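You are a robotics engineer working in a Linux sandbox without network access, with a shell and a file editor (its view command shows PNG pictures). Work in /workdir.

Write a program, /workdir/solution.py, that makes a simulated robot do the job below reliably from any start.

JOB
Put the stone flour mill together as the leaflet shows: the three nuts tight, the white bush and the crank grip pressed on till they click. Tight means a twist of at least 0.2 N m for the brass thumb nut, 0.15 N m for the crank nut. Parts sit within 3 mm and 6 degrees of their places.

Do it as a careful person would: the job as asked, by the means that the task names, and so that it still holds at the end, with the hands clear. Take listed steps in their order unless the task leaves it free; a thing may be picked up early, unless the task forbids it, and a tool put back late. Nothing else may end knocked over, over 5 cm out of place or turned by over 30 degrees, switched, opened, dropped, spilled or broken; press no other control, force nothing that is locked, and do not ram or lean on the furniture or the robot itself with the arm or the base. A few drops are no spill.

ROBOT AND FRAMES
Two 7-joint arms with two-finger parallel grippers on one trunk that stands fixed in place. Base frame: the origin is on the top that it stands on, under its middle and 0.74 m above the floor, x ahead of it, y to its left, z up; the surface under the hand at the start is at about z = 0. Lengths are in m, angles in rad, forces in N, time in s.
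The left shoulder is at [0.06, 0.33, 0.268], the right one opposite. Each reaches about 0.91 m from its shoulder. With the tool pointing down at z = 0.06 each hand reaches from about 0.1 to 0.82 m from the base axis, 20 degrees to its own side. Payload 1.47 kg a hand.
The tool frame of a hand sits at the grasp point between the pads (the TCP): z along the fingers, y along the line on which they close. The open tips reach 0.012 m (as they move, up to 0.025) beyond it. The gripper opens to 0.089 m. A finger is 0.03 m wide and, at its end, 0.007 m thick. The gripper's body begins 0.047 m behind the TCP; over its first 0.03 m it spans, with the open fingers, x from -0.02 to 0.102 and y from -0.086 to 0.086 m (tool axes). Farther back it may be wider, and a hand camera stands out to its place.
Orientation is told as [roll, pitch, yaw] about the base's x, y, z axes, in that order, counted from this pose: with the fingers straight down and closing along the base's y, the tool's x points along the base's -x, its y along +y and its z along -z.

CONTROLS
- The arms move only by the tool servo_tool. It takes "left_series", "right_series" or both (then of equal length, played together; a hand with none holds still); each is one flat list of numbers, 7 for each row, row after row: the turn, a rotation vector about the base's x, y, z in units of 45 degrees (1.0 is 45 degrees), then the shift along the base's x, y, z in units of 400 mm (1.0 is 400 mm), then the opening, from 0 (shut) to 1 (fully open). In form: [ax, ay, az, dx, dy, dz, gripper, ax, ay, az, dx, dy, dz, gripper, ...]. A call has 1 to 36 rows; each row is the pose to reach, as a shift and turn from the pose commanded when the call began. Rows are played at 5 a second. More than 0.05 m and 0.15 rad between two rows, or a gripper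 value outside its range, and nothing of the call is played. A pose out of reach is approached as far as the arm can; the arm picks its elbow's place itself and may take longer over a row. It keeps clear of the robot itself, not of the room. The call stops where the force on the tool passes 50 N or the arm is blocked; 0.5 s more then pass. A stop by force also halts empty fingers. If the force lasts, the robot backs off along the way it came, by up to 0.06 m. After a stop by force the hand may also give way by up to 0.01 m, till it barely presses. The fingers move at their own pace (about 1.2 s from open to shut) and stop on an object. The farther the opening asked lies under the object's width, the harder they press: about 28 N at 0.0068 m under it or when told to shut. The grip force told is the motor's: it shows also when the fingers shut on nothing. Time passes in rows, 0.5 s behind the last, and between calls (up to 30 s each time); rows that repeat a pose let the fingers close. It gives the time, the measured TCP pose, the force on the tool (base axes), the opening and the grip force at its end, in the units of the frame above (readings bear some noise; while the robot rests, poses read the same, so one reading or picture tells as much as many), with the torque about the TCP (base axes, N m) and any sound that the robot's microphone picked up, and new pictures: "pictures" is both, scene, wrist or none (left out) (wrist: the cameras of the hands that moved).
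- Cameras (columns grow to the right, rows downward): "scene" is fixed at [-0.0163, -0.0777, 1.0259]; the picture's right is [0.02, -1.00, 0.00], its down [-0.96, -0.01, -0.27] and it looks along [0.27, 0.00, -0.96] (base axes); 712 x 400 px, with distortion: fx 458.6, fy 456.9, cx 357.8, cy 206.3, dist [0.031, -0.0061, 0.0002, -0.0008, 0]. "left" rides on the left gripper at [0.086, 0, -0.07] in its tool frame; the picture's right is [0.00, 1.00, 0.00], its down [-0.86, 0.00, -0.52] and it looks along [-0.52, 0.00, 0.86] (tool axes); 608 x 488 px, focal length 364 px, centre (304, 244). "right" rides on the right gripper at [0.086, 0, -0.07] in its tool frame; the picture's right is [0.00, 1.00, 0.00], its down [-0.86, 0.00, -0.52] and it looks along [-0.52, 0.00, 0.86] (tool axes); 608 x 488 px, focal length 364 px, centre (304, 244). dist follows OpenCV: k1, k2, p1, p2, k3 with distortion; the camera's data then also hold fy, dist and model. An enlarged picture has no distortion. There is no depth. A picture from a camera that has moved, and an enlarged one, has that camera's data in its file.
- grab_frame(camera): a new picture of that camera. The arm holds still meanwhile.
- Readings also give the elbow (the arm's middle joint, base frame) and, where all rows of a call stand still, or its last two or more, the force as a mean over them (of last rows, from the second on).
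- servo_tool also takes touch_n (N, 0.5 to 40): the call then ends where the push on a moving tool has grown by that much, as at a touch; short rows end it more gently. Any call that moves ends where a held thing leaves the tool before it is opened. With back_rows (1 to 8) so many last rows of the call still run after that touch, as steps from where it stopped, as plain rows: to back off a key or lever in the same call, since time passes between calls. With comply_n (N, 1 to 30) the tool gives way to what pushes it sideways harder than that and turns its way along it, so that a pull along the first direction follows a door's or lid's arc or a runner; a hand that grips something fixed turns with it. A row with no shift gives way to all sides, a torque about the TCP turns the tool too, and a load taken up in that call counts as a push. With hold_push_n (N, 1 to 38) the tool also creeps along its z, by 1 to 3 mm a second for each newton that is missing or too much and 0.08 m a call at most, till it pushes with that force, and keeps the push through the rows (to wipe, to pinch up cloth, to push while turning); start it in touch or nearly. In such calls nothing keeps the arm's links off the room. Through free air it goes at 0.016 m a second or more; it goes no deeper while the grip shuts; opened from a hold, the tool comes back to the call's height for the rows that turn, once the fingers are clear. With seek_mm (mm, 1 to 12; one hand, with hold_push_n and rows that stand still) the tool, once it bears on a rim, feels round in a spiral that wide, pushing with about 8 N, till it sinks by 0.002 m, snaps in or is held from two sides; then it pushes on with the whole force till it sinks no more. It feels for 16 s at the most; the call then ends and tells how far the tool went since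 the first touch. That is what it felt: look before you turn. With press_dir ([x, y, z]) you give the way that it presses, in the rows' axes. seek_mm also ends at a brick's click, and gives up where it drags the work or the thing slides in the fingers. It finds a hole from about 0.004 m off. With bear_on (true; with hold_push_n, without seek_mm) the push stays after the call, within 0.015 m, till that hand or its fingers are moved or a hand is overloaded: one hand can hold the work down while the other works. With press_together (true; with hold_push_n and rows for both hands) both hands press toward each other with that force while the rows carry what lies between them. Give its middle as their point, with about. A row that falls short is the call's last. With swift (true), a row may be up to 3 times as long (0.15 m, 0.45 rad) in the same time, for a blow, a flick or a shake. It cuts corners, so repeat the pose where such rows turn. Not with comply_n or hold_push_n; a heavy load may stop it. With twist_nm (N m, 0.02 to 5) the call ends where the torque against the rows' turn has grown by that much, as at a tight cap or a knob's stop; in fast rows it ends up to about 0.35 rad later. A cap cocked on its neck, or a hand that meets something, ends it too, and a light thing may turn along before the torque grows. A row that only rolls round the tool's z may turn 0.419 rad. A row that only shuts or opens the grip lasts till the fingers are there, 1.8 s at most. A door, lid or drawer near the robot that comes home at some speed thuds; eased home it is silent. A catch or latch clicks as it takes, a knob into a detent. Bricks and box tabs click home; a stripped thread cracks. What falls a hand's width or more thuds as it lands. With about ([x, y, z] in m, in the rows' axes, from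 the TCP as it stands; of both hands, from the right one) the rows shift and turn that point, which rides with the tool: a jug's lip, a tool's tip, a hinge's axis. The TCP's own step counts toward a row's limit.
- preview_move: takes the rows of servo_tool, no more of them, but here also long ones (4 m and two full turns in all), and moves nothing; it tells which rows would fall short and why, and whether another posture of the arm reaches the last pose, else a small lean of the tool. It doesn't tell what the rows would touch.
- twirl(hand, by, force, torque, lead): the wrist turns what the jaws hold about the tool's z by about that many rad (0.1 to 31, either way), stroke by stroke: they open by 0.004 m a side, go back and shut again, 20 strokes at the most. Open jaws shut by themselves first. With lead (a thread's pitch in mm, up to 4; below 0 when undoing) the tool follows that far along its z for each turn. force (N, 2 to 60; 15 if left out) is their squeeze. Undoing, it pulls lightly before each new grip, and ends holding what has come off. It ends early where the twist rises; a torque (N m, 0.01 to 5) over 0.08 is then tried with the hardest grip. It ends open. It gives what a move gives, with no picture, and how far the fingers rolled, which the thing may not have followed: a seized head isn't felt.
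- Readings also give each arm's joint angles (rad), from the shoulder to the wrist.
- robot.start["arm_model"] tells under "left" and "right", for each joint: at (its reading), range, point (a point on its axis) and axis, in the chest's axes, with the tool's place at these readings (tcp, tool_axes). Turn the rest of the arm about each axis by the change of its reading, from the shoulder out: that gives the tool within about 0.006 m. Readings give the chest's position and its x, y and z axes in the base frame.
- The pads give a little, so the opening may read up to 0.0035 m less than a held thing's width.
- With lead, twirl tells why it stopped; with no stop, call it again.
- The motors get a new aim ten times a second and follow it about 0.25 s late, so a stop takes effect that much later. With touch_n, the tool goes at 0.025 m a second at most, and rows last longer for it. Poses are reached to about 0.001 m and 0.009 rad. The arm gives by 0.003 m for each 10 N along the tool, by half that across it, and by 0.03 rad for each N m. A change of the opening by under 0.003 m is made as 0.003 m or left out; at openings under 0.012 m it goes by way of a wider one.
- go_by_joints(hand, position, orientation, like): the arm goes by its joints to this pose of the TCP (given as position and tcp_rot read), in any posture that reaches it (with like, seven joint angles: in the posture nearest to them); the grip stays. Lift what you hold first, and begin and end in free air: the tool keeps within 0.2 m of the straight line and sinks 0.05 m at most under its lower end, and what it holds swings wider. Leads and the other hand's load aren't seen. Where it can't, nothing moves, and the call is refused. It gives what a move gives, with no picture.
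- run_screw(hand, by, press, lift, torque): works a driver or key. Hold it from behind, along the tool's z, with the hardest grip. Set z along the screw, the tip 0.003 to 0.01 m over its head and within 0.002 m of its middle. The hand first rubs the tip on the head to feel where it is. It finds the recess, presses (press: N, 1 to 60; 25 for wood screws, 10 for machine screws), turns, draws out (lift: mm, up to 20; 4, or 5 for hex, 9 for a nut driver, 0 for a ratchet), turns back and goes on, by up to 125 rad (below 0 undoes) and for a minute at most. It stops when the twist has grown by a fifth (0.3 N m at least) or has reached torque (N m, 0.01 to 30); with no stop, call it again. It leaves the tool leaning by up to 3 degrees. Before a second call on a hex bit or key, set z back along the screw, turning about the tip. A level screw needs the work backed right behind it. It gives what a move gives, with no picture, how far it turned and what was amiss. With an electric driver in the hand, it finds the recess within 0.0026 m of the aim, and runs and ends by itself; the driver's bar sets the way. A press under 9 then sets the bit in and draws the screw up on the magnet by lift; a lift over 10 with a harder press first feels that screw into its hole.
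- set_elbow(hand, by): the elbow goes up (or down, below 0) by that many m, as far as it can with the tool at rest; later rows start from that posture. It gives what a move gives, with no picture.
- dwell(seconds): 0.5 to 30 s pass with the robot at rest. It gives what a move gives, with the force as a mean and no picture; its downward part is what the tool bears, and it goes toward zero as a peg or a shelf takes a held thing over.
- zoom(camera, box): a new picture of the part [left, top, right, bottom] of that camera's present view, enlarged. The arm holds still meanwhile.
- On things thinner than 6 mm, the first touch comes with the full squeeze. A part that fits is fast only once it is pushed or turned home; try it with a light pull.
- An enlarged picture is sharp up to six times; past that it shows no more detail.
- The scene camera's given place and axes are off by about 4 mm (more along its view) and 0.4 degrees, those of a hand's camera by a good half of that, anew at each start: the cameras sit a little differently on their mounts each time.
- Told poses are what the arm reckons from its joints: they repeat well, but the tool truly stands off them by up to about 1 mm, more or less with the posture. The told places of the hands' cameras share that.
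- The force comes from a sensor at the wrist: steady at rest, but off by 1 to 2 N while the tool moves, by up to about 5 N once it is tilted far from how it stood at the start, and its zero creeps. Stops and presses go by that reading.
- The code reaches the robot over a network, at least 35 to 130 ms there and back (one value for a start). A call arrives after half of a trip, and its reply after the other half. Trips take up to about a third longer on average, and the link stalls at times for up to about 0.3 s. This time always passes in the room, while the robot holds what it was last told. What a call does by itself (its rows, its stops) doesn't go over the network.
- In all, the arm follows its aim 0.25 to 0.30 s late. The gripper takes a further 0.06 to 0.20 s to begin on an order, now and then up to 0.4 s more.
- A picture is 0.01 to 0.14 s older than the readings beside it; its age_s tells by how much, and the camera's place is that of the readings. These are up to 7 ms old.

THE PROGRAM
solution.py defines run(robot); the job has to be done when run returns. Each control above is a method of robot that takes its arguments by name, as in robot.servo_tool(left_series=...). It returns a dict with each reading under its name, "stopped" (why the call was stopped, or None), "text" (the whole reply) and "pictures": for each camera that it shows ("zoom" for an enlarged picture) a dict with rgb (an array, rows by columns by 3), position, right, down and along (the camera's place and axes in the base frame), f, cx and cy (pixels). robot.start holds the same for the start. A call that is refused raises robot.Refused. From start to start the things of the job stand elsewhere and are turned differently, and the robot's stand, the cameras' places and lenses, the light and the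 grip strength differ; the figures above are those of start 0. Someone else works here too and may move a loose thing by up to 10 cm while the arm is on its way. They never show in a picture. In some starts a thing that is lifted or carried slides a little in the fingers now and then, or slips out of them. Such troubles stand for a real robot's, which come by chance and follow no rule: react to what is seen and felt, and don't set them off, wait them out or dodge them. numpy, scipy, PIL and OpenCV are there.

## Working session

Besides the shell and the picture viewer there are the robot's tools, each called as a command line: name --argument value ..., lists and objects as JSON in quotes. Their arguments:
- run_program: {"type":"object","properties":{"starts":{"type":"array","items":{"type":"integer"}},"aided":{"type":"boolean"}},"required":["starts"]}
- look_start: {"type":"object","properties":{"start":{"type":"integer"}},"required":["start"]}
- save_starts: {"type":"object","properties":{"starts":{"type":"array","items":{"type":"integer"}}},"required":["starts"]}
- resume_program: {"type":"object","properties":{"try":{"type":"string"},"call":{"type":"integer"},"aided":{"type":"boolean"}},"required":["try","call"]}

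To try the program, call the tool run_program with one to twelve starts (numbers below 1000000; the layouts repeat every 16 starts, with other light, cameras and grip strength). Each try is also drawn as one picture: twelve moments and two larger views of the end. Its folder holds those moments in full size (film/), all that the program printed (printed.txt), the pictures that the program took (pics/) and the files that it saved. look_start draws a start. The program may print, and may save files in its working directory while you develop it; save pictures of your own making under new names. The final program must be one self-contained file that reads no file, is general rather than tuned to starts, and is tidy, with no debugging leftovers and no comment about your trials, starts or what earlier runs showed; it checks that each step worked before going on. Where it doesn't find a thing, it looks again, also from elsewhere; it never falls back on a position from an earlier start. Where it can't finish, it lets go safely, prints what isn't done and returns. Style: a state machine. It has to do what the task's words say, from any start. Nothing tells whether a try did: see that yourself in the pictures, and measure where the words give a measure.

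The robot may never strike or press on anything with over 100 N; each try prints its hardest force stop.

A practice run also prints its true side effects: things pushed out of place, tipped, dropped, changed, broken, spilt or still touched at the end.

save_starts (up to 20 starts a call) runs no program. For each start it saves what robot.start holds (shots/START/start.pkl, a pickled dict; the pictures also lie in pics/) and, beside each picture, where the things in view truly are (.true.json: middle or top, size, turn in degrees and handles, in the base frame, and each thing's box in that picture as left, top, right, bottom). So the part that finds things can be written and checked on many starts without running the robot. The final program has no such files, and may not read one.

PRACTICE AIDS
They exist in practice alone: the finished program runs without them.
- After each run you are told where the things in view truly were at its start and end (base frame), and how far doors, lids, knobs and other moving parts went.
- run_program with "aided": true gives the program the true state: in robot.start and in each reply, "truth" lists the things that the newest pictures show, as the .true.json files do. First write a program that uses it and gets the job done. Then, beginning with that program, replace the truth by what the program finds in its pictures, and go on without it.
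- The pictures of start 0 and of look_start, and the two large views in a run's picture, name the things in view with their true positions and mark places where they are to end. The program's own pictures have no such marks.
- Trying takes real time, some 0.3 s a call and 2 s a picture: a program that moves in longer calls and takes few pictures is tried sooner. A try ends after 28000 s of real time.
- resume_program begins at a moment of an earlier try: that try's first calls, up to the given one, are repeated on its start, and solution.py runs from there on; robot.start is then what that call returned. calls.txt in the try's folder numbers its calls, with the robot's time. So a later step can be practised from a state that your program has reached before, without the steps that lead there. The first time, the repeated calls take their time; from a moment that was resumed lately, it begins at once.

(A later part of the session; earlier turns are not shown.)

View /workdir/work/m.png

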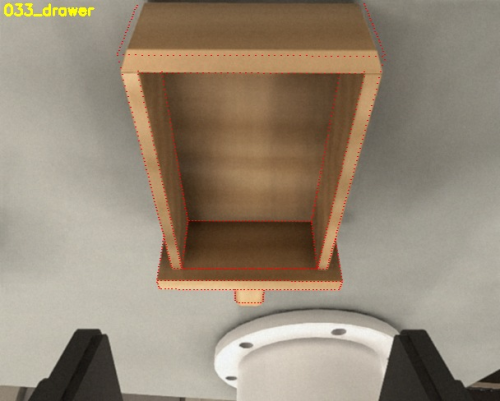

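```bash
cd /workdir/work; wc -l src/*.py; cat src/a_geometry.py src/c_parts.py
```

```text
   275 src/a_geometry.py
   214 src/b_vision.py
   204 src/c_parts.py
   291 src/d_arm.py
   295 src/e_room.py
   296 src/f_find.py
   467 src/g_plan.py
   699 src/h_job.py
     4 src/z_run.py
  2745 total
"""Assembles the stone flour mill as its leaflet shows.

The hand cameras survey the table, a wire model of each part is fitted to close
pictures before it is picked and again before it is fitted, and every fit is felt
and looked at before the state machine goes on to the leaflet's next step.
"""
import collections
import enum
import functools
import itertools
import math
from dataclasses import dataclass, field

import cv2
import numpy as np
from scipy.optimize import least_squares, linear_sum_assignment
from scipy.spatial.transform import Rotation

cv2.setNumThreads(1)
MM = 0.001
TURN = 2 * math.pi
UP = np.array([0.0, 0.0, 1.0])


# ---------------------------------------------------------------- geometry

def wrap(angle, period=TURN):
    """The angle brought into one period around zero."""
    return (angle + period / 2) % period - period / 2


def turned(vector):
    return Rotation.from_rotvec(vector).as_matrix()


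def turn_of(matrix):
    return Rotation.from_matrix(matrix).as_rotvec()


def about_z(angle):
    c, s = math.cos(angle), math.sin(angle)
    return np.array([[c, -s, 0.0], [s, c, 0.0], [0.0, 0.0, 1.0]])


def unit(vectors):
    return vectors / np.maximum(np.linalg.norm(vectors, axis=-1, keepdims=True), 1e-12)


def cross(a, b):
    return np.array([a[1] * b[2] - a[2] * b[1], a[2] * b[0] - a[0] * b[2], a[0] * b[1] - a[1] * b[0]])


def angle_about(axis, a, b):
    """The turn about an axis that takes one direction across it to another."""
    return math.atan2(cross(a, b) @ axis, a @ b)


def apart(a, b):
    """The distance between two points as seen from above."""
    return math.hypot(a[0] - b[0], a[1] - b[1])


class Pose:
    """A rigid placement; `a @ b` chains two, and calling one maps points."""

    def __init__(self, p=(0.0, 0.0, 0.0), R=None):
        self.p = np.array(p, float)
        self.R = np.eye(3) if R is None else np.array(R, float)

    def __matmul__(self, other):
        return Pose(self(other.p), self.R @ other.R)

    def __call__(self, points):
        return np.asarray(points) @ self.R.T + self.p

    @property
    def inverse(self):
        return Pose(-self.R.T @ self.p, self.R.T)

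    @property
    def yaw(self):
        """The heading, taken from the y axis."""
        return math.atan2(-self.R[0, 1], self.R[1, 1])

    @property
    def lean(self):
        """The angle between the z axis and straight up."""
        return math.acos(np.clip(self.R[2, 2], -1, 1))

    def shifted(self, by):
        return Pose(self.p + by, self.R)

    def raised(self, by):
        return Pose(self.p + by * UP, self.R)

    def advanced(self, by):
        return Pose(self.p + by * self.R[:, 2], self.R)

    def angle_to(self, other):
        return math.acos(min(max((np.sum(self.R * other.R) - 1) / 2, -1), 1))

    def spun(self, angle, around=None):
        """Turned about the vertical through a point (its own origin if none is given)."""
        around = self.p if around is None else around
        return Pose(around + about_z(angle) @ (self.p - around), about_z(angle) @ self.R)


def flat(x, y, z=0.0, yaw=0.0):
    return Pose((x, y, z), about_z(yaw))


def drawn_out(pose, by):
    return pose.shifted(-by * pose.R[:, 1])


# ---------------------------------------------------------------- solids (sizes in mm)

def arc(radius, start=0.0, end=360.0, at=(0.0, 0.0), count=None):
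    count = count or max(3, round(abs(end - start) / 7.5) + 1)
    angles = np.radians(np.linspace(start, end, count))
    return np.column_stack([at[0] + radius * np.cos(angles), at[1] + radius * np.sin(angles)])


def hexagon(across_flats):
    return arc(across_flats / math.sqrt(3), 30, 390, count=7)


def rectangle(x0, x1, y0, y1, corner=0.0):
    if not corner:
        return np.array([(x1, y1), (x0, y1), (x0, y0), (x1, y0)], float)
    centres = [(x1 - corner, y1 - corner), (x0 + corner, y1 - corner),
               (x0 + corner, y0 + corner), (x1 - corner, y0 + corner)]
    return np.vstack([arc(corner, 90 * i, 90 * i + 90, c, 5) for i, c in enumerate(centres)])


def along(points, step, closed=True):
    """Evenly spaced points and directions on a polyline."""
    points = np.vstack([points, points[:1]]) if closed else np.asarray(points)
    legs = np.diff(points, axis=0)
    ends = np.concatenate([[0.0], np.cumsum(np.linalg.norm(legs, axis=1))])
    count = max(1, round(ends[-1] / step))
    marks = (np.arange(count) + 0.5) * ends[-1] / count
    leg = np.clip(np.searchsorted(ends, marks) - 1, 0, len(legs) - 1)
    ways = unit(legs[leg])
    return points[leg] + ways * (marks - ends[leg])[:, None], ways


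def level(loop, z):
    return np.column_stack([loop, np.full(len(loop), z)])


class Stencil:
    """Tells which points of a plane lie well within an outline that may have holes."""
    CELL = 0.15 * MM

    def __init__(self, loops):
        self.low = loops[0].min(0) - 3 * self.CELL
        size = np.ceil((loops[0].max(0) - self.low) / self.CELL).astype(int) + 4
        image = np.zeros(size[::-1], np.uint8)
        for i, loop in enumerate(loops):
            corners = np.round(((loop - self.low) / self.CELL - 0.5) * 16).astype(np.int32)
            cv2.fillPoly(image, [corners], int(i == 0), shift=4)
        self.image = cv2.erode(image, np.ones((3, 3), np.uint8)).astype(bool)

    def holds(self, a, b):
        rows, columns = self.image.shape
        i = np.clip((b - self.low[1]) / self.CELL, 0, rows - 1).astype(np.int32)
        j = np.clip((a - self.low[0]) / self.CELL, 0, columns - 1).astype(np.int32)
        return self.image[i, j]


class Lathe:
    """A solid of revolution: a closed profile of (radius, height), anticlockwise."""

    def __init__(self, profile, at=(0.0, 0.0)):
        self.profile = np.array(profile, float) * MM
        self.at = np.array([at[0], at[1], 0.0]) * MM
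        section = self.profile.copy()
        section[section[:, 0] == 0, 0] = -MM
        self.stencil = Stencil([section])
        radius = self.profile[:, 0].max()
        self.low = self.at + (-radius, -radius, self.profile[:, 1].min())
        self.high = self.at + (radius, radius, self.profile[:, 1].max())

    def holds(self, points):
        q = points - self.at
        return self.stencil.holds(np.hypot(q[..., 0], q[..., 1]), q[..., 2])

    def edges(self, eye, step):
        eye = eye - self.at
        bearing, distance = math.atan2(eye[1], eye[0]), math.hypot(eye[0], eye[1])
        for (r0, z0), (r1, z1) in zip(self.profile, np.roll(self.profile, -1, axis=0)):
            if r0 > 0:
                angles = np.linspace(0, TURN, max(12, round(TURN * r0 / step)), endpoint=False)
                c, s = np.cos(angles), np.sin(angles)
                yield self.at + level(np.column_stack([c, s]) * r0, z0), level(np.column_stack([-s, c]), 0.0)
            if r0 > 0 and z1 - z0 > 2 * MM:
                grazing = (r0 + (r1 - r0) / (z1 - z0) * (eye[2] - z0)) / max(distance, 1e-9)
                for side in (-1, 1) if abs(grazing) < 1 else ():
                    angle = bearing + side * math.acos(grazing)
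                    c, s = math.cos(angle), math.sin(angle)
                    yield along(self.at + [(r0 * c, r0 * s, z0), (r1 * c, r1 * s, z1)], step, False)


class Prism:
    """An outline with holes, drawn out between two heights. The holes may end so far above its foot."""

    def __init__(self, loops, z0, z1, floor=0.0):
        self.loops = [np.array(loop, float) * MM for loop in loops]
        self.stencil, self.floor = Stencil(self.loops), floor * MM
        self.bottom = Prism(loops[:1], z0, z0 + floor) if floor else None
        self.low = np.append(self.loops[0].min(0), z0 * MM)
        self.high = np.append(self.loops[0].max(0), z1 * MM)

    def holds(self, points):
        between = (points[..., 2] > self.low[2] + 0.1 * MM) & (points[..., 2] < self.high[2] - 0.1 * MM)
        within = between & self.stencil.holds(points[..., 0], points[..., 1])
        return within | self.bottom.holds(points) if self.bottom else within

    def edges(self, eye, step):
        for number, loop in enumerate(self.loops):
            low, high = self.low[2] + self.floor * (number > 0), self.high[2]
            yield along(level(loop, low), step)
            yield along(level(loop, high), step)
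            if len(loop) <= 7:
                for x, y in loop[:6]:
                    yield along(np.array([(x, y, low), (x, y, high)]), step, False)


class Wire:
    """A line on a surface, with no body of its own."""

    def __init__(self, points, closed=True):
        self.points, self.closed = np.array(points, float) * MM, closed
        self.low, self.high = self.points.min(0), self.points.max(0)

    def holds(self, points):
        return np.zeros(points.shape[:-1], bool)

    def edges(self, eye, step):
        yield along(self.points, step, self.closed)


class Box:
    """A plain body that hides and obstructs, but has no edges to fit."""

    def __init__(self, x0, x1, y0, y1, z0, z1):
        self.low, self.high = np.sort(np.array([(x0, y0, z0), (x1, y1, z1)], float) * MM, axis=0)

    def holds(self, points):
        return np.ones(points.shape[:-1], bool)


def tube(inner, outer, z0, z1, bevel=0.0, at=(0.0, 0.0)):
    """A tube or rod whose top is bevelled on the outside."""
    top = [(outer, z1 - bevel), (outer - bevel, z1)] if bevel else [(outer, z1)]
    return Lathe([(inner, z0), (outer, z0), *top, (inner, z1)], at)


def hidden(points, eye, bodies):
    """Which points are out of an eye's sight behind bodies, each a (solids, pose) pair."""
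    out = np.zeros(len(points), bool)
    for solids, pose in bodies:
        local = pose.inverse(points)
        ways = unit(pose.inverse(eye) - local)
        slope = 1 / np.where(np.abs(ways) < 1e-9, 1e-9, ways)
        for solid in solids:
            a, b = (solid.low - local) * slope, (solid.high - local) * slope
            enter, leave = np.maximum(np.minimum(a, b).max(1), 0.3 * MM), np.maximum(a, b).min(1)
            i = np.flatnonzero((leave > enter) & ~out)
            if len(i):
                share = np.linspace(0, 1, 40) ** 1.4
                depth = enter[i, None] + (leave - enter)[i, None] * share
                out[i] = solid.holds(local[i, None] + depth[..., None] * ways[i, None]).any(1)
    return out


# ---------------------------------------------------------------- the kit (sizes in mm)

SIXTH = TURN / 6
THREAD = 1 * MM
THROW = (72, 0)
ALL_ROUND = tuple(range(0, 360, 15))


class Hold:
    """Where the jaws can take an upright part: its width there, the place of their tips, their headings,
    and how much wider they open for it. In a loose hold they may close to any width."""

    def __init__(self, width, tips, at=(0, 0), headings=ALL_ROUND, slack=16, loose=False):
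        self.width, self.spot, self.headings = width * MM, np.array([*at, tips]) * MM, np.radians(headings)
        self.opening, self.loose = self.width + slack * MM, loose


class Kind:
    """A sort of part: its shape upright on its foot, its colour against the table's (lightness, red and blue on a
    log scale, and how much they vary), its holds (the first is the one for fitting it), the turn after which
    it looks the same (none if it is round), the other angles at which it can lie on the table and, if it is
    oblong, the way it has then tipped, and lines on it that only help to tell which way it lies."""

    def __init__(self, name, solids, colour, holds, period=0.0, leans=(), tipped=(), marks=()):
        self.name, self.solids, self.holds, self.period, self.marks = name, solids, holds, period, marks
        self.body = max(solids, key=lambda solid: np.prod(solid.high - solid.low))
        self.leans, self.oblong = np.radians([0, *leans]), bool(tipped)
        self.attitudes = [turned(lean * about_z(way)[:, 1])
                          for lean, way in itertools.zip_longest(self.leans, np.radians([0, *tipped]), fillvalue=0)]
        self.colour, self.gloss = np.array(colour[:3]), colour[3]
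        self.low = np.min([solid.low for solid in solids], axis=0)
        self.high = np.max([solid.high for solid in solids], axis=0)
        self.middle, self.height = (self.low + self.high) / 2, self.high[2]
        self.corners = np.array(list(itertools.product(*zip(self.low, self.high))))

    def unlike(self, colour):
        """How far a colour is from the part's own. Gloss changes the strength of a hue, but hardly its sort."""
        lighter, redder, bluer = colour - self.colour
        strength, sort = math.hypot(*self.colour[1:]), math.atan2(self.colour[2], self.colour[1])
        shades = (0.025 + 0.1 * self.gloss * strength, 0.022 + 0.015 * strength, 0.2 * self.gloss)
        return np.linalg.norm(about_z(-sort) @ (redder, bluer, lighter) / shades)


def ring(outer, height, bevel, inner, lead_in):
    return Lathe([(inner, 0), (outer, 0), (outer, height - bevel), (outer - bevel, height),
                  (inner + lead_in, height), (inner, height - lead_in)])


def knob(radius, height):
    return Lathe([(3.3, 1), (4.3, 0), (6.5, 0), (7.1, 0.6), (7.1, 4.8), (radius - 0.5, 4.8), (radius, 5.3),
                  (radius, height - 0.9), (radius - 0.9, height), (0, height), (0, 13), (3.3, 13)])


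def base_solids():
    return [Prism([rectangle(-72, 72, -45, 45, 8)], 0, 46), Prism([rectangle(-71, 71, -44, 44, 7)], 46, 47),
            tube(0, 26.1, 47, 51, 1.2), tube(0, 3.9, 51, 81.5, 1.2),
            *(tube(0, 2.95, 47, 119.3, 1.0, (x, 0)) for x in (-54, 54)),
            Wire([(-29.8, -45.02, 7.7), (29.8, -45.02, 7.7), (29.8, -45.02, 39), (-29.8, -45.02, 39)])]


def drawer_solids():
    """The origin lies where the front plate meets the box."""
    return [Prism([rectangle(-28.6, 28.6, 0, 77.6), rectangle(-25.1, 25.1, 0.01, 73.8)], 0, 27.3, floor=3.2),
            Prism([rectangle(-33.6, 33.6, -5.8, 0)], 0, 32.6), Prism([rectangle(-5.9, 5.9, -27.5, -5.8, 2)], 6, 25.3)]


def runner_solids():
    return [Lathe([(4.2, 0), (23.7, 0), (23.7, 19), (22.7, 20), (10.5, 20), (10.5, 10), (4.2, 10)]),
            Prism([arc(10.45), hexagon(12.3)], 10, 20),
            *(Wire(level(arc(2.9, at=at), 20)) for at in arc(14.4, 0, 300, count=6))]


def bridge_solids():
    half = np.vstack([[(38, -10.9), (65.2, -12.5), (65.2, 12.5), (38, 10.9)], arc(29.8, 21.5, 158.5, count=24)])
    return [Prism([np.vstack([half, -half]), arc(16.5), arc(3.8, at=(54, 0)), arc(3.8, at=(-54, 0))], 0, 7.5)]


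def crank_solids():
    outline = np.vstack([arc(11.9, 34.3, 325.7, count=40), arc(9, -132, 132, THROW, 34)])
    return [Prism([outline, hexagon(10.5)], 0, 7.7), tube(0, 3, 7.7, 25.3, 0.9, THROW)]


def shaft_solids():
    return [Prism([hexagon(11.5)], 1, 10), tube(0, 7, 10, 93.1), Prism([hexagon(10)], 93.1, 99.2),
            Prism([hexagon(8.4)], 100.5, 100.7), tube(0, 3, 100.7, 114.7, 1.0)]


def hopper_solids():
    return [Lathe([(12.5, 0), (15.5, 0), (15.5, 5), (18, 5), (29.6, 36), (29.6, 56), (27.6, 56), (26.6, 55),
                   (26.6, 36), (12.5, 5)])]


def lid_solids():
    return [Lathe([(9.4, 0), (26, 0), (26, 6), (29.7, 6), (29.7, 13.1), (28.9, 13.9), (10.3, 13.9), (9.4, 13)])]


def plug(bore, stem, step, flange, height):
    return Lathe([(bore, 0), (stem, 0), (stem, step), (flange, step), (flange, height - 0.85),
                  (flange - 0.85, height), (bore, height)])


def grip_solids():
    return [Lathe([(3.2, 0), (8.9, 0), (10.85, 1.9), (10.85, 19.2), (12.3, 28), (10.8, 35), (6.1, 37.5), (0, 37.5),
                   (0, 20), (3.2, 20)])]


ACROSS, LENGTHWISE, SLANTING = (0, 180), (90, 270), (-35, 35, 145, 215)
GREEN, WOOD, BLACK, STEEL = (-0.4, -0.1, 0.01, 1), (-0.05, 0.19, -0.2, 1.3), (-0.7, 0, 0.01, 1.3), (-0.1, 0, 0, 1.6)
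BASE = Kind("base", base_solids(), GREEN, [Hold(7.8, 65)], TURN)
CORK = Kind("cork pad", [ring(23.7, 8, 0.5, 4.25, 1)], (-0.24, 0.31, -0.32, 1), [Hold(47.2, 1.5)], leans=(90,))
DRAWER = Kind("drawer", drawer_solids(), WOOD,
              [Hold(57.8, 6, (0, 22), LENGTHWISE), Hold(3.9, 10, (0, 75.7), ACROSS),
               *(Hold(3.7, 10, (x, 26), LENGTHWISE) for x in (-26.9, 26.9))], TURN,
              leans=(90, 90, 176), tipped=(3.7, 176.3, 90))
DRAWER_KNOB = Hold(12, 7, (0, -24), LENGTHWISE)
SPRING = Kind("spring", [Lathe([(4.9, 0), (6.6, 1.3), (6.6, 14.8), (4.9, 14.8)])], STEEL, [Hold(14, 3)], leans=(90,),
              marks=[Wire(level(arc(6.62), z)) for z in np.arange(2.4, 14, 2.35)])
BED = Kind("bed stone", [ring(23.7, 16, 0.9, 7.9, 1)], (-0.35, 0.01, 0, 1), [Hold(48, 3)], leans=(90,))
RUNNER = Kind("runner stone", runner_solids(), (0.12, 0.11, -0.14, 1), [Hold(48, 4)], SIXTH, leans=(90, 180))
PILLAR = Kind("pillar", [ring(8.75, 53, 0.5, 3.5, 0.7)], BLACK, [Hold(18, 30)], leans=(90,))
CASING = Kind("casing", [ring(29.7, 53, 0.7, 26.7, 0.7)], (-0.35, 0, 0, 1.3), [Hold(59.6, 30)], leans=(90,))
BRIDGE = Kind("bridge", bridge_solids(), GREEN, [Hold(59, 1.3, headings=ACROSS), Hold(59, 1.3, headings=SLANTING)],
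              TURN / 2)
NUT = Kind("brass nut", [knob(12.35, 17)], (-0.1, 0.38, -0.55, 3), [Hold(25.4, 6)], leans=(43, 90, 180))
HOPPER = Kind("hopper", hopper_solids(), (-1.0, 0.52, -0.44, 2), [Hold(59.8, 37)], leans=(69.5, 180))
SHAFT = Kind("shaft", shaft_solids(), STEEL, [Hold(14, 80)], SIXTH, leans=(90,))
LID = Kind("lid", lid_solids(), WOOD, [Hold(59, 7)], leans=(180,))
BUSH = Kind("bush", [plug(7.3, 9, 7.5, 13.25, 15.9)], (0.32, 0.02, -0.01, 1), [Hold(26.8, 9)], leans=(60.5, 90, 180))
CRANK = Kind("crank", crank_solids(), GREEN,
             [Hold(13.8, 1.3, (29, 0), ACROSS), Hold(24, 1.3, headings=SLANTING), Hold(6, 11, THROW)], TURN,
             leans=(90, 90, 109, 109, 167), tipped=(87.7, -87.7, 87.7, -87.7, 180))
PIN = Kind("crank's pin", CRANK.solids[-1:], STEEL, [])
TIP = Kind("shaft's tip", SHAFT.solids[-1:], STEEL, [])
HEAD = Kind("shaft's head", [*SHAFT.solids[2:], Wire(level(arc(7), 93.1))], STEEL, [], SIXTH)
WASHER = Kind("washer", [ring(10.7, 4.8, 0.4, 3.45, 0.6)], (0.2, 0.01, 0.01, 2), [Hold(21.6, 0.9)], leans=(90,))
CRANK_NUT = Kind("crank nut", [knob(13.3, 17.2)], BLACK, [Hold(27.2, 6)], leans=(38.5, 90, 180))
GRIP = Kind("crank grip", grip_solids(), WOOD, [Hold(24.6, 20)], leans=(87.2, 152, 180))
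HOLDER = Kind("shaft in its holder", [Prism([rectangle(-24, 24, -24, 24, 2), rectangle(-8, 8, -8, 8)], 0, 31.5),
                                      tube(0, 7, 31.5, 98), tube(0, 3, 98, 119.7)], WOOD, [], TURN / 4)
BLOCK = Kind("shaft's holder", HOLDER.solids[:1], WOOD, [], TURN / 4)


class State(enum.Enum):
    SURVEY = "look over the table and find the parts"
    CHOOSE = "work out what is to be done next"
    LOCATE = "look at a part from close by"
    SEARCH = "give up the place where a part was thought to be"
    GRASP = "pick it up"
    SET_DOWN = "put it on a free spot of the table"
    SHOVE = "push it out to where it can be picked up, or the mill away from it"
    DRAG = "drag the base toward a place where it can be worked on"
    ALIGN = "bring it over the mill and measure both"
    INSERT = "lower it to its seat"
    SLIDE = "start the drawer into its opening"
    CHECK = "let go and see that it sits"
    SHUT = "shut the drawer"
    TIGHTEN = "turn a nut tight"
    PRESS = "press the bush home"
    SQUEEZE = "squeeze the grip home"
    FINISH = "set the crank as the leaflet shows it"
    RECOVER = "get clear after trouble"
    LEAVE = "take the hands away and report"


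class Step:
    """One part's fitting. Its seat lies in the frame of the part it ends on (the height in that of the base);
    it meets the part it slips over, or a peg on that, at the entry height, is set with so much push (N),
    and may stand proud of its seat until it is made fast. A delicate one is never rubbed into its place."""

    def __init__(self, kind, at, entry, onto=BASE, over=None, peg=None, push=12.0, delicate=False,
                 fasten=None, proud=0.0, twist=0.0):
        self.kind, self.at, self.entry, self.proud = kind, np.array(at) * MM, entry * MM, proud * MM
        self.onto, self.over, self.peg = onto, over or onto, peg
        self.push, self.delicate, self.fasten, self.twist = push, delicate, fasten, twist
        self.period = SIXTH if kind is CRANK else kind.period


LEAFLET = [
    Step(CORK, (0, 0, 51), 81.5, push=4.5),
    Step(DRAWER, (0, -45, 9.2), 9.2, push=9, fasten=State.SHUT, proud=44),
    Step(SPRING, (0, 0, 59), 81.5, push=8.5),
    Step(BED, (0, 0, 59), 78),
    Step(RUNNER, (0, 0, 75.5), 81.5),
    Step(PILLAR, (54, 0, 47), 119),
    Step(PILLAR, (-54, 0, 47), 119),
    Step(CASING, (0, 0, 47), 95.5),
    Step(BRIDGE, (0, 0, 100), 119),
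    Step(NUT, (54, 0, 107.5), 119, fasten=State.TIGHTEN, proud=6.5, twist=0.2),
    Step(NUT, (-54, 0, 107.5), 119, fasten=State.TIGHTEN, proud=6.5, twist=0.2),
    Step(HOPPER, (0, 0, 102.3), 107.5, BRIDGE),
    Step(SHAFT, (0, 0, 83.4), 95.5, RUNNER),
    Step(LID, (0, 0, 152.3), 158.3, HOPPER),
    Step(BUSH, (0, 0, 158.3), 176.5, LID, SHAFT, fasten=State.PRESS, proud=1.2),
    Step(CRANK, (0, 0, 175.8), 183, SHAFT, push=5, delicate=True),
    Step(WASHER, (0, 0, 183.7), 198, SHAFT, peg=TIP, push=7, delicate=True),
    Step(CRANK_NUT, (0, 0, 188.4), 198, SHAFT, peg=TIP, push=9, fasten=State.TIGHTEN, proud=6, twist=0.15),
    Step(GRIP, (*THROW, 183.5), 201.1, CRANK, peg=PIN, push=2.5, delicate=True, fasten=State.SQUEEZE, proud=2),
]


def step_of(kind):
    return next(step for step in LEAFLET if step.kind is kind)
```

```bash
cd /workdir/work; cat src/g_plan.py
```

```text
# ---------------------------------------------------------------- planning

DRAWER_RUN = 0.042
HAUL = 0.05
STAND_OFF = 0.06
CLAMP_SLACK = 0.028
PITCHES = (0, 0.2, -0.2, 0.4, -0.4, 0.6, -0.6)
PUSHER = Hold(0, 1.5, slack=0)


@dataclass
class Errand:
    """One trip with one part. The grasp is the tool's pose in the part's frame; the rest is how the part
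    will lie when it is put on the table."""
    thing: Thing
    arm: Arm
    hold: Hold
    grasp: Pose
    rest: Pose
    ease: float
    merit: float
    goal: Pose = None
    step: Step = None

    def to(self, goal, ease, step=None):
        wind = [self.arm.posture(pose @ self.grasp)[0][6] for pose in (self.thing.pose, goal)] if ease > 0 else (0, 0)
        return Errand(self.thing, self.arm, self.hold, self.grasp, self.rest, min(self.ease, ease),
                      self.merit + 0.3 * ease - 0.02 * abs(wind[1] - wind[0]), goal, step)

    @property
    def rank(self):
        return self.ease > 0, self.ease + self.merit

    def attitude(self):
        return attitude(settled(self.thing.kind, self.rest))

    def bulk(self):
        return np.vstack([hand_points(self.hold.opening), self.grasp.inverse(part_points(self.thing.kind))])


def best(errands):
    return max(errands, key=lambda errand: errand.rank, default=None)


def feasible(errand):
    return errand is not None and errand.ease > 0


def grasp_pose(spot, hold, heading, pitch=0.0):
    """The tool with its tips at a spot; when it is pitched, with their lower corner there."""
    corner = np.sign(pitch) * np.array([10 * MM, 0.0, -0.5 * MM])
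    return hand_pose(spot, heading, pitch) @ Pose(corner - (0.0, 0.0, tip_length(hold.width)))


def resting(kind, R):
    """A part in this attitude on the table, with its middle over the origin."""
    return Pose((*-(R @ kind.middle)[:2], -(part_points(kind) @ R[2]).min()), R)


def settled(kind, pose):
    """Where a part comes to lie that is let go in this pose: it tips over its lowest edge toward upright."""
    fall = pose.lean - max(lean for lean in kind.leans if lean < pose.lean + 0.1)
    if fall < 0.1:
        return pose
    edge = min(pose(part_points(kind)), key=lambda point: point[2])
    R = turned(fall * unit(cross(pose.R[:, 2], UP)))
    return resting(kind, R @ pose.R).shifted((edge + R @ (pose(kind.middle) - edge)) * (1, 1, 0))


def attitude(pose):
    """0 for a part that stands upright, 1 for one on its side, 2 for one upside down."""
    return int(np.searchsorted((0.4, 2.3), pose.lean))


def side_holds(kind, hold):
    """For a part on its side: holds, their places along its axis, and their headings against it."""
    yield hold, max(hold.spot[2], 0.65 * kind.height), 0.0
    if kind in (SHAFT, PILLAR):
        yield from ((hold, share * kind.height, 0.0) for share in (0.15, 0.3, 0.45, 0.85))
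    if kind not in (SHAFT, HOPPER, SPRING):
        yield Hold(kind.height / MM, 0), kind.height / 2, math.pi / 2


def rolling_grasps(thing):
    """An oblong part that has fallen over is taken across its length, and let go rolled so far that it falls
    from its back on its side, or from its side on its foot."""
    kind, pose, usual = thing.kind, thing.pose, thing.kind.holds[0]
    length, middle = pose.R @ about_z(usual.headings[0])[:, 0], pose(extent([kind.body])[0])
    up, width, depth, rolls = -pose.R[:, 2], usual.width, kind.body.high[2], (-0.75, 0.75)
    if attitude(pose) == 1:
        way = np.sign(cross(pose.R[:, 2], UP) @ length)
        up, width, depth, rolls = way * cross(length, pose.R[:, 2]), depth, width, [way * (pose.lean - 0.87)]
    hold = Hold(width / MM, 0, slack=12)
    frame = Pose(middle + max(-3 * MM, depth / 2 - 0.015) * up, np.column_stack([length, cross(up, length), up]))
    for heading, pitch, roll in itertools.product((0, math.pi), PITCHES, (*rolls, 0.0)):
        tool = frame @ grasp_pose((0, 0, 0), hold, heading, pitch)
        yield hold, pose.inverse @ tool, abs(pitch), resting(kind, turned(roll * length) @ pose.R)


def grasps(thing, any_way):
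    """The ways to take a part: the hold, the grasp, how awkward it is, and how the part will then be put down."""
    kind, pose, hold = thing.kind, thing.pose, thing.kind.holds[0]
    upright, as_it_lies = resting(kind, np.eye(3)), resting(kind, pose.R)
    if attitude(pose) == 0:
        for number, hold in enumerate(kind.holds if any_way else [hold]):
            for heading, pitch in itertools.product(hold.headings, PITCHES if any_way else (0,)):
                yield hold, grasp_pose(hold.spot, hold, heading, pitch), abs(pitch) + 0.2 * number, upright
    elif any_way and kind.oblong and (attitude(pose) == 1 or kind is CRANK):
        yield from rolling_grasps(thing)
    elif any_way and attitude(pose) == 1:
        x, y, z = pose((*hold.spot[:2], max(hold.spot[2], 0.65 * kind.height)))
        spot, heading = (x, y, max(z - 10 * MM, MM)), math.atan2(pose.R[1, 2], pose.R[0, 2])
        for turn, pitch in ((0, 0.9), (0, 1.05), (math.pi, -0.6), (0, 0.5), (math.pi, -0.3)):
            if pose.lean - abs(pitch) < 1.0:
                yield hold, pose.inverse @ grasp_pose(spot, hold, heading + turn, pitch), 0.0, upright
        for other, at, side in side_holds(kind, hold):
            x, y, z = pose((0, 0, at))
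            for turn, pitch in itertools.product((side, side + math.pi), PITCHES):
                tool = grasp_pose((x, y, max(z - 10 * MM, MM)), other, heading + turn, pitch)
                yield other, pose.inverse @ tool, abs(pitch) + 5 * abs(at - kind.middle[2]), as_it_lies
    elif any_way:
        spot = (*pose((*hold.spot[:2], kind.middle[2]))[:2], MM)
        lean = next((lean for lean in kind.leans if abs(lean - math.pi / 2) < 0.1 and not kind.oblong), 1.36)
        for heading, pitch in itertools.product(hold.headings if pose.lean > 2.9 else (0, math.pi), (1.05, *PITCHES)):
            tool = grasp_pose(spot, hold, pose.yaw + heading, pitch)
            yield hold, pose.inverse @ tool, abs(pitch), as_it_lies
            if pitch in (1.05, -0.6):
                axis = -np.sign(pitch) * tool.R[:, 1]
                turn = angle_about(axis, pose.R[:, 2], UP) % TURN - lean
                yield hold, pose.inverse @ tool, 0.0, resting(kind, turned(turn * axis) @ pose.R)


def loose_grasps(thing):
    """Grips at a slant on the middle or an end of a part, which will turn between the jaws as they close."""
    outline, as_it_lies = thing.outline, resting(thing.kind, thing.pose.R)
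    ends = max(itertools.combinations(outline[::2], 2), key=lambda pair: apart(*pair))
    for share, heading in itertools.product((0.15, 0.5, 0.85) if apart(*ends) > 0.045 else (0.5,), np.radians(ALL_ROUND)):
        spot = ends[0] + share * (ends[1] - ends[0])
        ahead, across, _ = ((outline - spot) @ about_z(heading)).T
        across = across[np.abs(ahead) < 0.015]
        hold = Hold(np.ptp(across) / MM, 0, loose=True)
        spot += about_z(heading) @ (0, across.min() + hold.width / 2, max(thing.middle[2] - 0.012, MM))
        for pitch in (*PITCHES, 0.8, -0.8) if hold.width < 0.042 else ():
            yield hold, thing.pose.inverse @ grasp_pose(spot, hold, heading, pitch), abs(pitch) + 20 * hold.width, as_it_lies


def tight_grasps(thing):
    """The ways to take a part that is hemmed in: with the jaws barely open, and with the edge of the pads."""
    ways = [*grasps(thing, True), *(loose_grasps(thing) if thing.period > SIXTH else ())]
    for (hold, grasp, awkward, rest), edge in itertools.product(ways, (0, -8 * MM, 8 * MM)):
        tool = thing.pose @ grasp
        tool = tool.shifted(edge * cross(UP, tool.R[:, 1]))
        yield Hold(hold.width / MM, 0, slack=7, loose=hold.loose), thing.pose.inverse @ tool, awkward + 30 * abs(edge), rest


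def fouls(kind, hold, grasp):
    """Whether the jaws would meet the part where it is wider than at the hold."""
    x, y, z = grasp.inverse(part_points(kind)).T
    beyond = np.abs(y[(np.abs(x) < 0.014) & (z < tip_length(hold.width) - 3 * MM)]) - hold.width / 2
    return not hold.loose and np.any((beyond > 3 * MM) & (beyond < 0.022))


def pushes(thing, way):
    """The tool's poses with the fingers close behind a part that is to be pushed this way."""
    outline, across = thing.outline, cross(UP, way)
    for pitch, side, turn in itertools.product((*PITCHES, 0.8), (0, -8 * MM, 8 * MM), np.arange(8) * TURN / 8):
        spot = thing.middle * (1, 1, 0) + side * across + PUSHER.spot
        tool = grasp_pose(spot, PUSHER, math.atan2(way[1], way[0]) + turn, pitch)
        low = tool(hand_points(PUSHER.opening))
        low = low[low[:, 2] < thing.top + 3 * MM]
        ahead = outline[np.abs((outline - spot) @ across) < np.abs((low - spot) @ across).max() + 3 * MM]
        lead = low[np.argmax(low @ way - 0.05 * low[:, 2])]
        if lead[2] < 0.04:
            yield tool.shifted(((ahead @ way).min() - (low @ way).max() - 3 * MM) * way)


def escapes(outline, ways, around, crowd):
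    """The shifts along these ways that get an outline away from some columns and run into none; the best first."""
    runs, least, moves = np.arange(0.01, 0.125, 0.01), min(clearance(outline, around), 3 * MM) - 1.5 * MM, []
    for way in ways:
        free = np.cumprod([clearance(outline + run * way, around) > least for run in runs]) * (runs > 0.025)
        rooms = np.array([clearance(outline + run * way, crowd) for run in runs])
        gains = (rooms - clearance(outline, crowd) - 0.1 * runs) * free
        moves += [(gains.max(), runs[gains.argmax()] * way)] * bool(gains.max() > 0)
    return [shift for _, shift in sorted(moves, key=lambda move: -move[0])]


def spins(pose, period):
    return [pose.spun(angle) for angle in np.arange(0, TURN - 0.01, period or TURN / 24)]


def sagging(seat):
    """A drawer that has been started into its opening and hangs there."""
    return seat @ Pose((0, 0, -2.6 * MM), turned((0.06, 0, 0)))


def track(start, goal):
    """The outlines of the base as it is dragged to a goal, and may turn on the way."""
    rim = along(level(BASE.solids[0].loops[0], 0), 0.01)[0]
    return np.vstack([pose.spun(slew * min(7 * apart(pose.p, start.p), 0.3))(rim)
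                      for pose in line(start, goal, 0.012) for slew in (-1, 0, 1)])


class Planner:
    """Chooses hands, grasps and places so that every move is within reach and clear."""

    def __init__(self, room):
        self.room = room
        self.site = None
        self.busy = None

    def spaces(self, without):
        return {arm: Space(self.room, arm, without) for arm in self.room.arms}

    def picks(self, thing, spaces, any_way, tight=False):
        picks = []
        for hold, grasp, awkward, rest in tight_grasps(thing) if tight else grasps(thing, any_way):
            tool, points = thing.pose @ grasp, hand_points(hold.opening)
            body = points[points[:, 2] < -0.035]
            if any_way and min(clearance(tool(body), thing.columns), (rest @ grasp)(body)[:, 2].min() - 3 * MM) < 2 * MM:
                continue
            for arm, space in spaces.items():
                ease = space.ease(tool, points)
                merit = 0.3 * ease - awkward + 0.15 * (arm is self.busy)
                picks.append(Errand(thing, arm, hold, grasp, rest, ease, merit))
        return sorted(picks, key=lambda pick: pick.rank, reverse=True)

    @staticmethod
    def placing(space, pick, goal, step):
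        """The ease of putting a part at its goal."""
        if step is None:
            return space.ease(goal @ pick.grasp, pick.bulk)
        points = hand_points(pick.hold.opening)
        if step.kind is DRAWER:
            return min(space.ease(drawn_out(goal, 0.012) @ pick.grasp, points),
                       space.ease(drawn_out(goal, DRAWER_RUN + 0.008) @ pick.grasp, pick.bulk))
        return space.ease(goal.raised(0.01) @ pick.grasp, points, max(step.entry - step.at[2], 0.03) + 0.01)

    def direct(self, thing, goals, step, without=()):
        """The best single trip of a part to one of the goals."""
        spaces, known, errands = self.spaces((thing, *without)), {}, []
        picks = [pick for pick in self.picks(thing, spaces, step is None) if pick.ease > 0]
        for arm in self.room.arms:
            for pick, goal in itertools.product([pick for pick in picks if pick.arm is arm][:12], goals):
                tool = goal @ pick.grasp
                key = (arm, *np.round([*tool.p, *tool.R[:, 0]], 3))
                if key not in known:
                    known[key] = self.placing(spaces[arm], pick, goal, step)
                errands.append(pick.to(goal, known[key], step))
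        return best(errands)

    def blocker(self, errand):
        """The loose part that is most in the way of an errand."""
        points = [(errand.thing.pose @ errand.grasp)(hand_points(errand.hold.opening))]
        if errand.goal:
            runs = (0.0, DRAWER_RUN + 0.008) if errand.step and errand.step.kind is DRAWER else (0.0,)
            points += [(drawn_out(errand.goal, run) @ errand.grasp)(errand.bulk) for run in runs]
        return min((thing for thing in self.room.movable if thing is not errand.thing),
                   key=lambda thing: min(clearance(some, thing.columns, 0.2) for some in points))

    def free_spots(self, thing):
        """Spots with room for a part and the fingers, off the base's and the drawer's way; nearest first."""
        site, floor = self.site or self.room.base.pose, self.room.floor
        front = 0.05 if self.room.done(step_of(DRAWER)) else 0.15
        columns = [*self.room.around([thing]),
                   column(*site((0, -front / 2, 0))[:2], 1, half=(0.085, 0.055 + front / 2), yaw=site.yaw),
                   *(column(*pose.p[:2], 1, 0.09) for pose in line(self.room.base.pose, site, 0.02) if self.site)]
        spare = gaps(floor, columns)[0].min(axis=1) - apart(thing.kind.low, thing.kind.high) / 2.5
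        cost = sum(np.linalg.norm(floor - place * (1, 1, 0), axis=1) for place in (thing.middle, site.p))
        spots = []
        for i in np.argsort(cost - 4 * np.minimum(spare, 0.04)):
            if spare[i] > 0.016 and all(apart(floor[i], spot) > 0.035 for spot in spots):
                spots.append(floor[i])
        return spots

    def put_away(self, picks, spaces, suits=lambda errand: True):
        """A trip to the nearest free spot that suits, with one of these grasps."""
        thing, narrow = picks[0].thing, []
        spots = self.free_spots(thing)
        for spot in spots[:60] + spots[60::3]:
            errands = []
            for pick, turn in itertools.product(picks, np.arange(12) * TURN / 12):
                goal = flat(*spot, turn) @ pick.rest
                errands.append(pick.to(goal, self.placing(spaces[pick.arm], pick, goal, None)))
            errands.sort(key=lambda errand: errand.rank, reverse=True)
            for errand in filter(feasible, errands[:12 if Thing(thing.kind, picks[0].rest).period else 1]):
                if errand.ease < min(0.5, picks[-1].ease):
                    narrow.append(errand)
                elif suits(errand):
                    return errand
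        return next(filter(suits, sorted(narrow, key=lambda errand: -errand.ease)[:20]), None)

    def aside(self, thing, suits=lambda errand: True, waiting=(), tight=False):
        """Moves a part to a free spot, as near upright as it can be; if it is hemmed in, its neighbour goes first,
        or else it is pushed out."""
        spaces = self.spaces((thing,))
        picks = [pick for pick in self.picks(thing, spaces, True, tight) if pick.ease > 0]
        for way_up in range(3):
            few = [pick for arm in spaces
                   for pick in [pick for pick in picks if pick.arm is arm and pick.attitude == way_up][:2]]
            few.sort(key=lambda pick: -pick.ease)
            errand = few and (self.put_away(few, spaces, suits)
                              or way_up < attitude(thing.pose) and self.put_away(few, spaces))
            if errand:
                return errand
        if picks or thing in waiting:
            return None
        if tight:
            return self.shove(thing)
        pick = best(self.picks(thing, self.spaces((thing, *self.room.movable)), True))
        return (feasible(pick) and self.aside(self.blocker(pick), waiting=(*waiting, thing))
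                or self.aside(thing, suits, waiting, True))

    def shove(self, thing):
        """A push that gets a part away from what stands next to it, or else the mill away from the part."""
        room, base, around = self.room, self.room.base, self.room.around([thing])
        ways = [about_z(bearing)[:, 0] for bearing in np.arange(36) * TURN / 36] * (thing in room.movable)
        pushed = (self.push([thing], shift) for shift in escapes(thing.outline, ways, around, around))
        outline = np.vstack([part.outline for part in room.mill if part.kind in (BASE, DRAWER)])
        ways = [side * axis for axis in base.pose.R.T[:2] for side in (-1, 1)]
        moved = (self.push([base, *room.mill], shift)
                 for shift in escapes(outline, ways, room.around(room.mill), thing.columns)
                 if self.workable(base.pose.shifted(shift), 0.1))
        return next(filter(None, itertools.chain(pushed, moved)), None)

    def push(self, things, shift):
        """A push with the closed fingers that moves the first of these things, and the others with it."""
        thing, spaces, points = things[0], self.spaces(things), hand_points(PUSHER.opening)
        around, riders = self.room.around(things), [piece for rider in things[1:] for piece in rider.columns]
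        for tool in pushes(thing, unit(shift)):
            stops = [tool.shifted(share * shift) for share in (0, 1, 0.67, 0.33)]
            if clearance(tool(points), riders + around) > MM and all(clearance(stop(points), around) > MM for stop in stops):
                for arm, space in spaces.items():
                    if all(space.comfort(stop) > 0 and space.ease(stop, points) > -0.17 for stop in stops):
                        return Errand(thing, arm, PUSHER, thing.pose.inverse @ tool, thing.pose, 1.0, 0.0,
                                      thing.pose.shifted(shift))
        return None

    def toward(self, thing, goals, step):
        """The next trip that gets a part nearer to one of the goals."""
        errand = self.direct(thing, goals, step)
        if feasible(errand):
            return errand
        errand = self.direct(thing, goals, step, self.room.movable)

        def suits(trip):
            moved = Thing(thing.kind, settled(thing.kind, trip.goal))
            if trip.attitude:
                picks = self.picks(moved, self.spaces((thing,)), True)
                return any(pick.attitude < trip.attitude and pick.ease > 0.5 for pick in picks)
            then = self.direct(moved, goals, step, (thing, *self.room.movable))
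            return feasible(then) and then.ease > 0.2

        return feasible(errand) and self.aside(self.blocker(errand)) or self.aside(thing, suits)

    def tow(self):
        """A drag of the base toward its site; what lies in its way goes first."""
        base, spaces = self.room.base, self.spaces(self.room.mill)
        way = self.site.p - base.pose.p
        goal = base.pose.shifted(unit(way) * min(np.linalg.norm(way), HAUL))
        for thing in self.room.movable:
            if clearance(track(base.pose, goal), thing.columns) < 6 * MM:
                return self.aside(thing)
        picks = [pick for pick in self.picks(base, spaces, True) if pick.ease > 0]
        for pick in picks:
            pick.merit += 0.5 * abs((goal @ pick.grasp).R[:, 1] @ unit(way))
        errand = best(pick.to(goal, spaces[pick.arm].ease(goal @ pick.grasp, hand_points(pick.hold.opening)))
                      for pick in picks)
        return errand if feasible(errand) else None

    def errand_for(self, step):
        room, base = self.room, self.room.base.pose
        if not room.done(LEAFLET[0]) and not self.workable(base, 0.4 if self.site else 0.1):
            self.site = self.site and Pose(self.site.p, base.R)
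            if not (self.site and self.workable(self.site, 0.5)):
                self.site = self.better_site()
            return self.site and self.tow()
        self.site = None
        lane = [column(*base((0, -0.11, 0))[:2], 1, half=(0.052, 0.065), yaw=base.yaw)]
        for thing in room.movable if step.kind is DRAWER else ():
            if clearance(thing.pose(part_points(thing.kind)), lane) < 0 and thing.kind is not DRAWER:
                return self.aside(thing)
        goals = spins(room.seat(step), step.period)
        if step.kind is CRANK:
            eases = [self.clamp(goal, CRANK.height, room.fitted(SHAFT))[0] for goal in goals]
            goals = [goal for goal, ease in zip(goals, eases) if ease >= min(0.8, max(eases))]
        things = sorted((thing for thing in room.loose if thing.kind is step.kind),
                        key=lambda thing: apart(thing.pose.p, goals[0].p))
        return next(filter(None, (self.toward(thing, goals, step) for thing in things)), None)

    def over(self, spot, hold, without, arms=None, other_tool=None):
        """The ease, arm and pose with which a hand best works at a spot from above, free to turn."""
        choices = []
        for arm in arms or self.room.arms:
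            space = Space(self.room, arm, without, other_tool)
            tool = arm.wound(grasp_pose(spot, hold, 0.0), 0.0)
            choices.append((space.ease(tool, swept_points(hold.opening)), arm, tool))
        return max(choices, key=lambda choice: choice[0] * (1.1 if choice[1] is self.busy else 1.0))

    def at_knob(self, drawer):
        """The ease, arm and grasp with which a hand best takes the drawer's knob and pushes it home."""
        points, choices = hand_points(DRAWER_KNOB.opening), []
        home = drawn_out(self.room.seat(step_of(DRAWER)), 8 * MM - step_of(DRAWER).proud)
        for (arm, space), heading in itertools.product(self.spaces((drawer,)).items(), DRAWER_KNOB.headings):
            grasp = grasp_pose(DRAWER_KNOB.spot, DRAWER_KNOB, heading)
            choices.append((min(space.ease(pose.raised(5 * MM) @ grasp, points) for pose in (drawer.pose, home)), arm, grasp))
        return max(choices, key=lambda choice: choice[0] * (1.1 if choice[1] is self.busy else 1.0))

    def clamp(self, crank, width, *without, nut=True):
        """The ease, arm and pose with which a level hand best closes over the crank's end and leaves room
        for the other hand at the nut; and that hand's pose."""
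        centre, points, choices = crank((*PIN.middle[:2], width / 2)), hand_points(width + CLAMP_SLACK), []
        for arm in self.room.arms:
            space = Space(self.room, arm, without)
            for slant, side in itertools.product(np.radians(range(-90, 91, 15)), (UP, -UP)):
                way = -about_z(crank.yaw + slant)[:, 0]
                tool = Pose(centre, np.column_stack([cross(side, way), side, way])).advanced(0.011 - tip_length(width))
                ease = min(space.ease(tool, points, 0.0), space.ease(tool.advanced(-STAND_OFF), points))
                choices.append((ease - 0.05 * abs(slant), arm, tool, None))
        choices.sort(key=lambda choice: -choice[0])
        if nut:
            hold, few = CRANK_NUT.holds[0], choices[:4]
            spot = np.append(crank.p[:2], step_of(CRANK_NUT).at[2]) + hold.spot
            partners = [self.over(spot, hold, without, [self.room.other(arm)], tool) for _, arm, tool, _ in few]
            choices = [(min(choice[0], ease), *choice[1:3], tool) for choice, (ease, _, tool) in zip(few, partners)]
        return max(choices, key=lambda choice: choice[0])

    def workable(self, site, least):
        """Whether the steps that need the most room have this much ease, with the base at a site
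        and loose parts gone."""
        trial = Room(self.room.arms)
        trial.clutter = self.room.fixed
        trial.things = [Thing(BASE, site), *(thing for thing in self.room.loose if thing not in self.room.movable)]
        planner = Planner(trial)
        spaces = planner.spaces(())

        def eases(step):
            thing, hold = Thing(step.kind, trial.seat(step, BASE)), step.kind.holds[0]
            if step.kind is NUT:
                return [planner.over(thing.pose(hold.spot), hold, ())[0]]
            if step.kind is DRAWER and planner.at_knob(Thing(DRAWER, sagging(thing.pose)))[0] <= least:
                return []
            if step.kind is CRANK:
                return (planner.clamp(goal, CRANK.height)[0] for goal in spins(thing.pose, SIXTH))
            return (self.placing(space, Errand(thing, arm, hold, grasp, Pose(), 1, 0), thing.pose, step)
                    for arm, space in spaces.items() for _, grasp, _, _ in grasps(thing, False))

        return all(any(ease > least for ease in eases(step))
                   for step in LEAFLET if step.kind in (DRAWER, BRIDGE, NUT, CRANK))

    def better_site(self):
        """A workable site for the base, as near as may be to where it stands, with few parts in the way."""
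        room, base, sites = self.room, self.room.base.pose, []
        fixed = [*room.fixed, *map(foot_of, room.arms)]
        room_now = min(clearance(track(base, base), fixed) - 2 * MM, 0.01)
        for far, bearing in itertools.product((0.03, 0.05, 0.075, 0.1, 0.14, 0.19, 0.25), np.arange(16) * TURN / 16):
            site = base.shifted(far * about_z(bearing)[:, 0])
            outlines = track(base, site)
            if site.p[0] > 0.15 and clearance(outlines, fixed) > room_now:
                in_way = sum(clearance(outlines, thing.columns) < 6 * MM for thing in room.loose)
                sites.append((0.3 * in_way + 10 * far, site))
        sites.sort(key=lambda pair: pair[0])
        return next((site for _, site in sites if self.workable(site, 0.7)), None)
```

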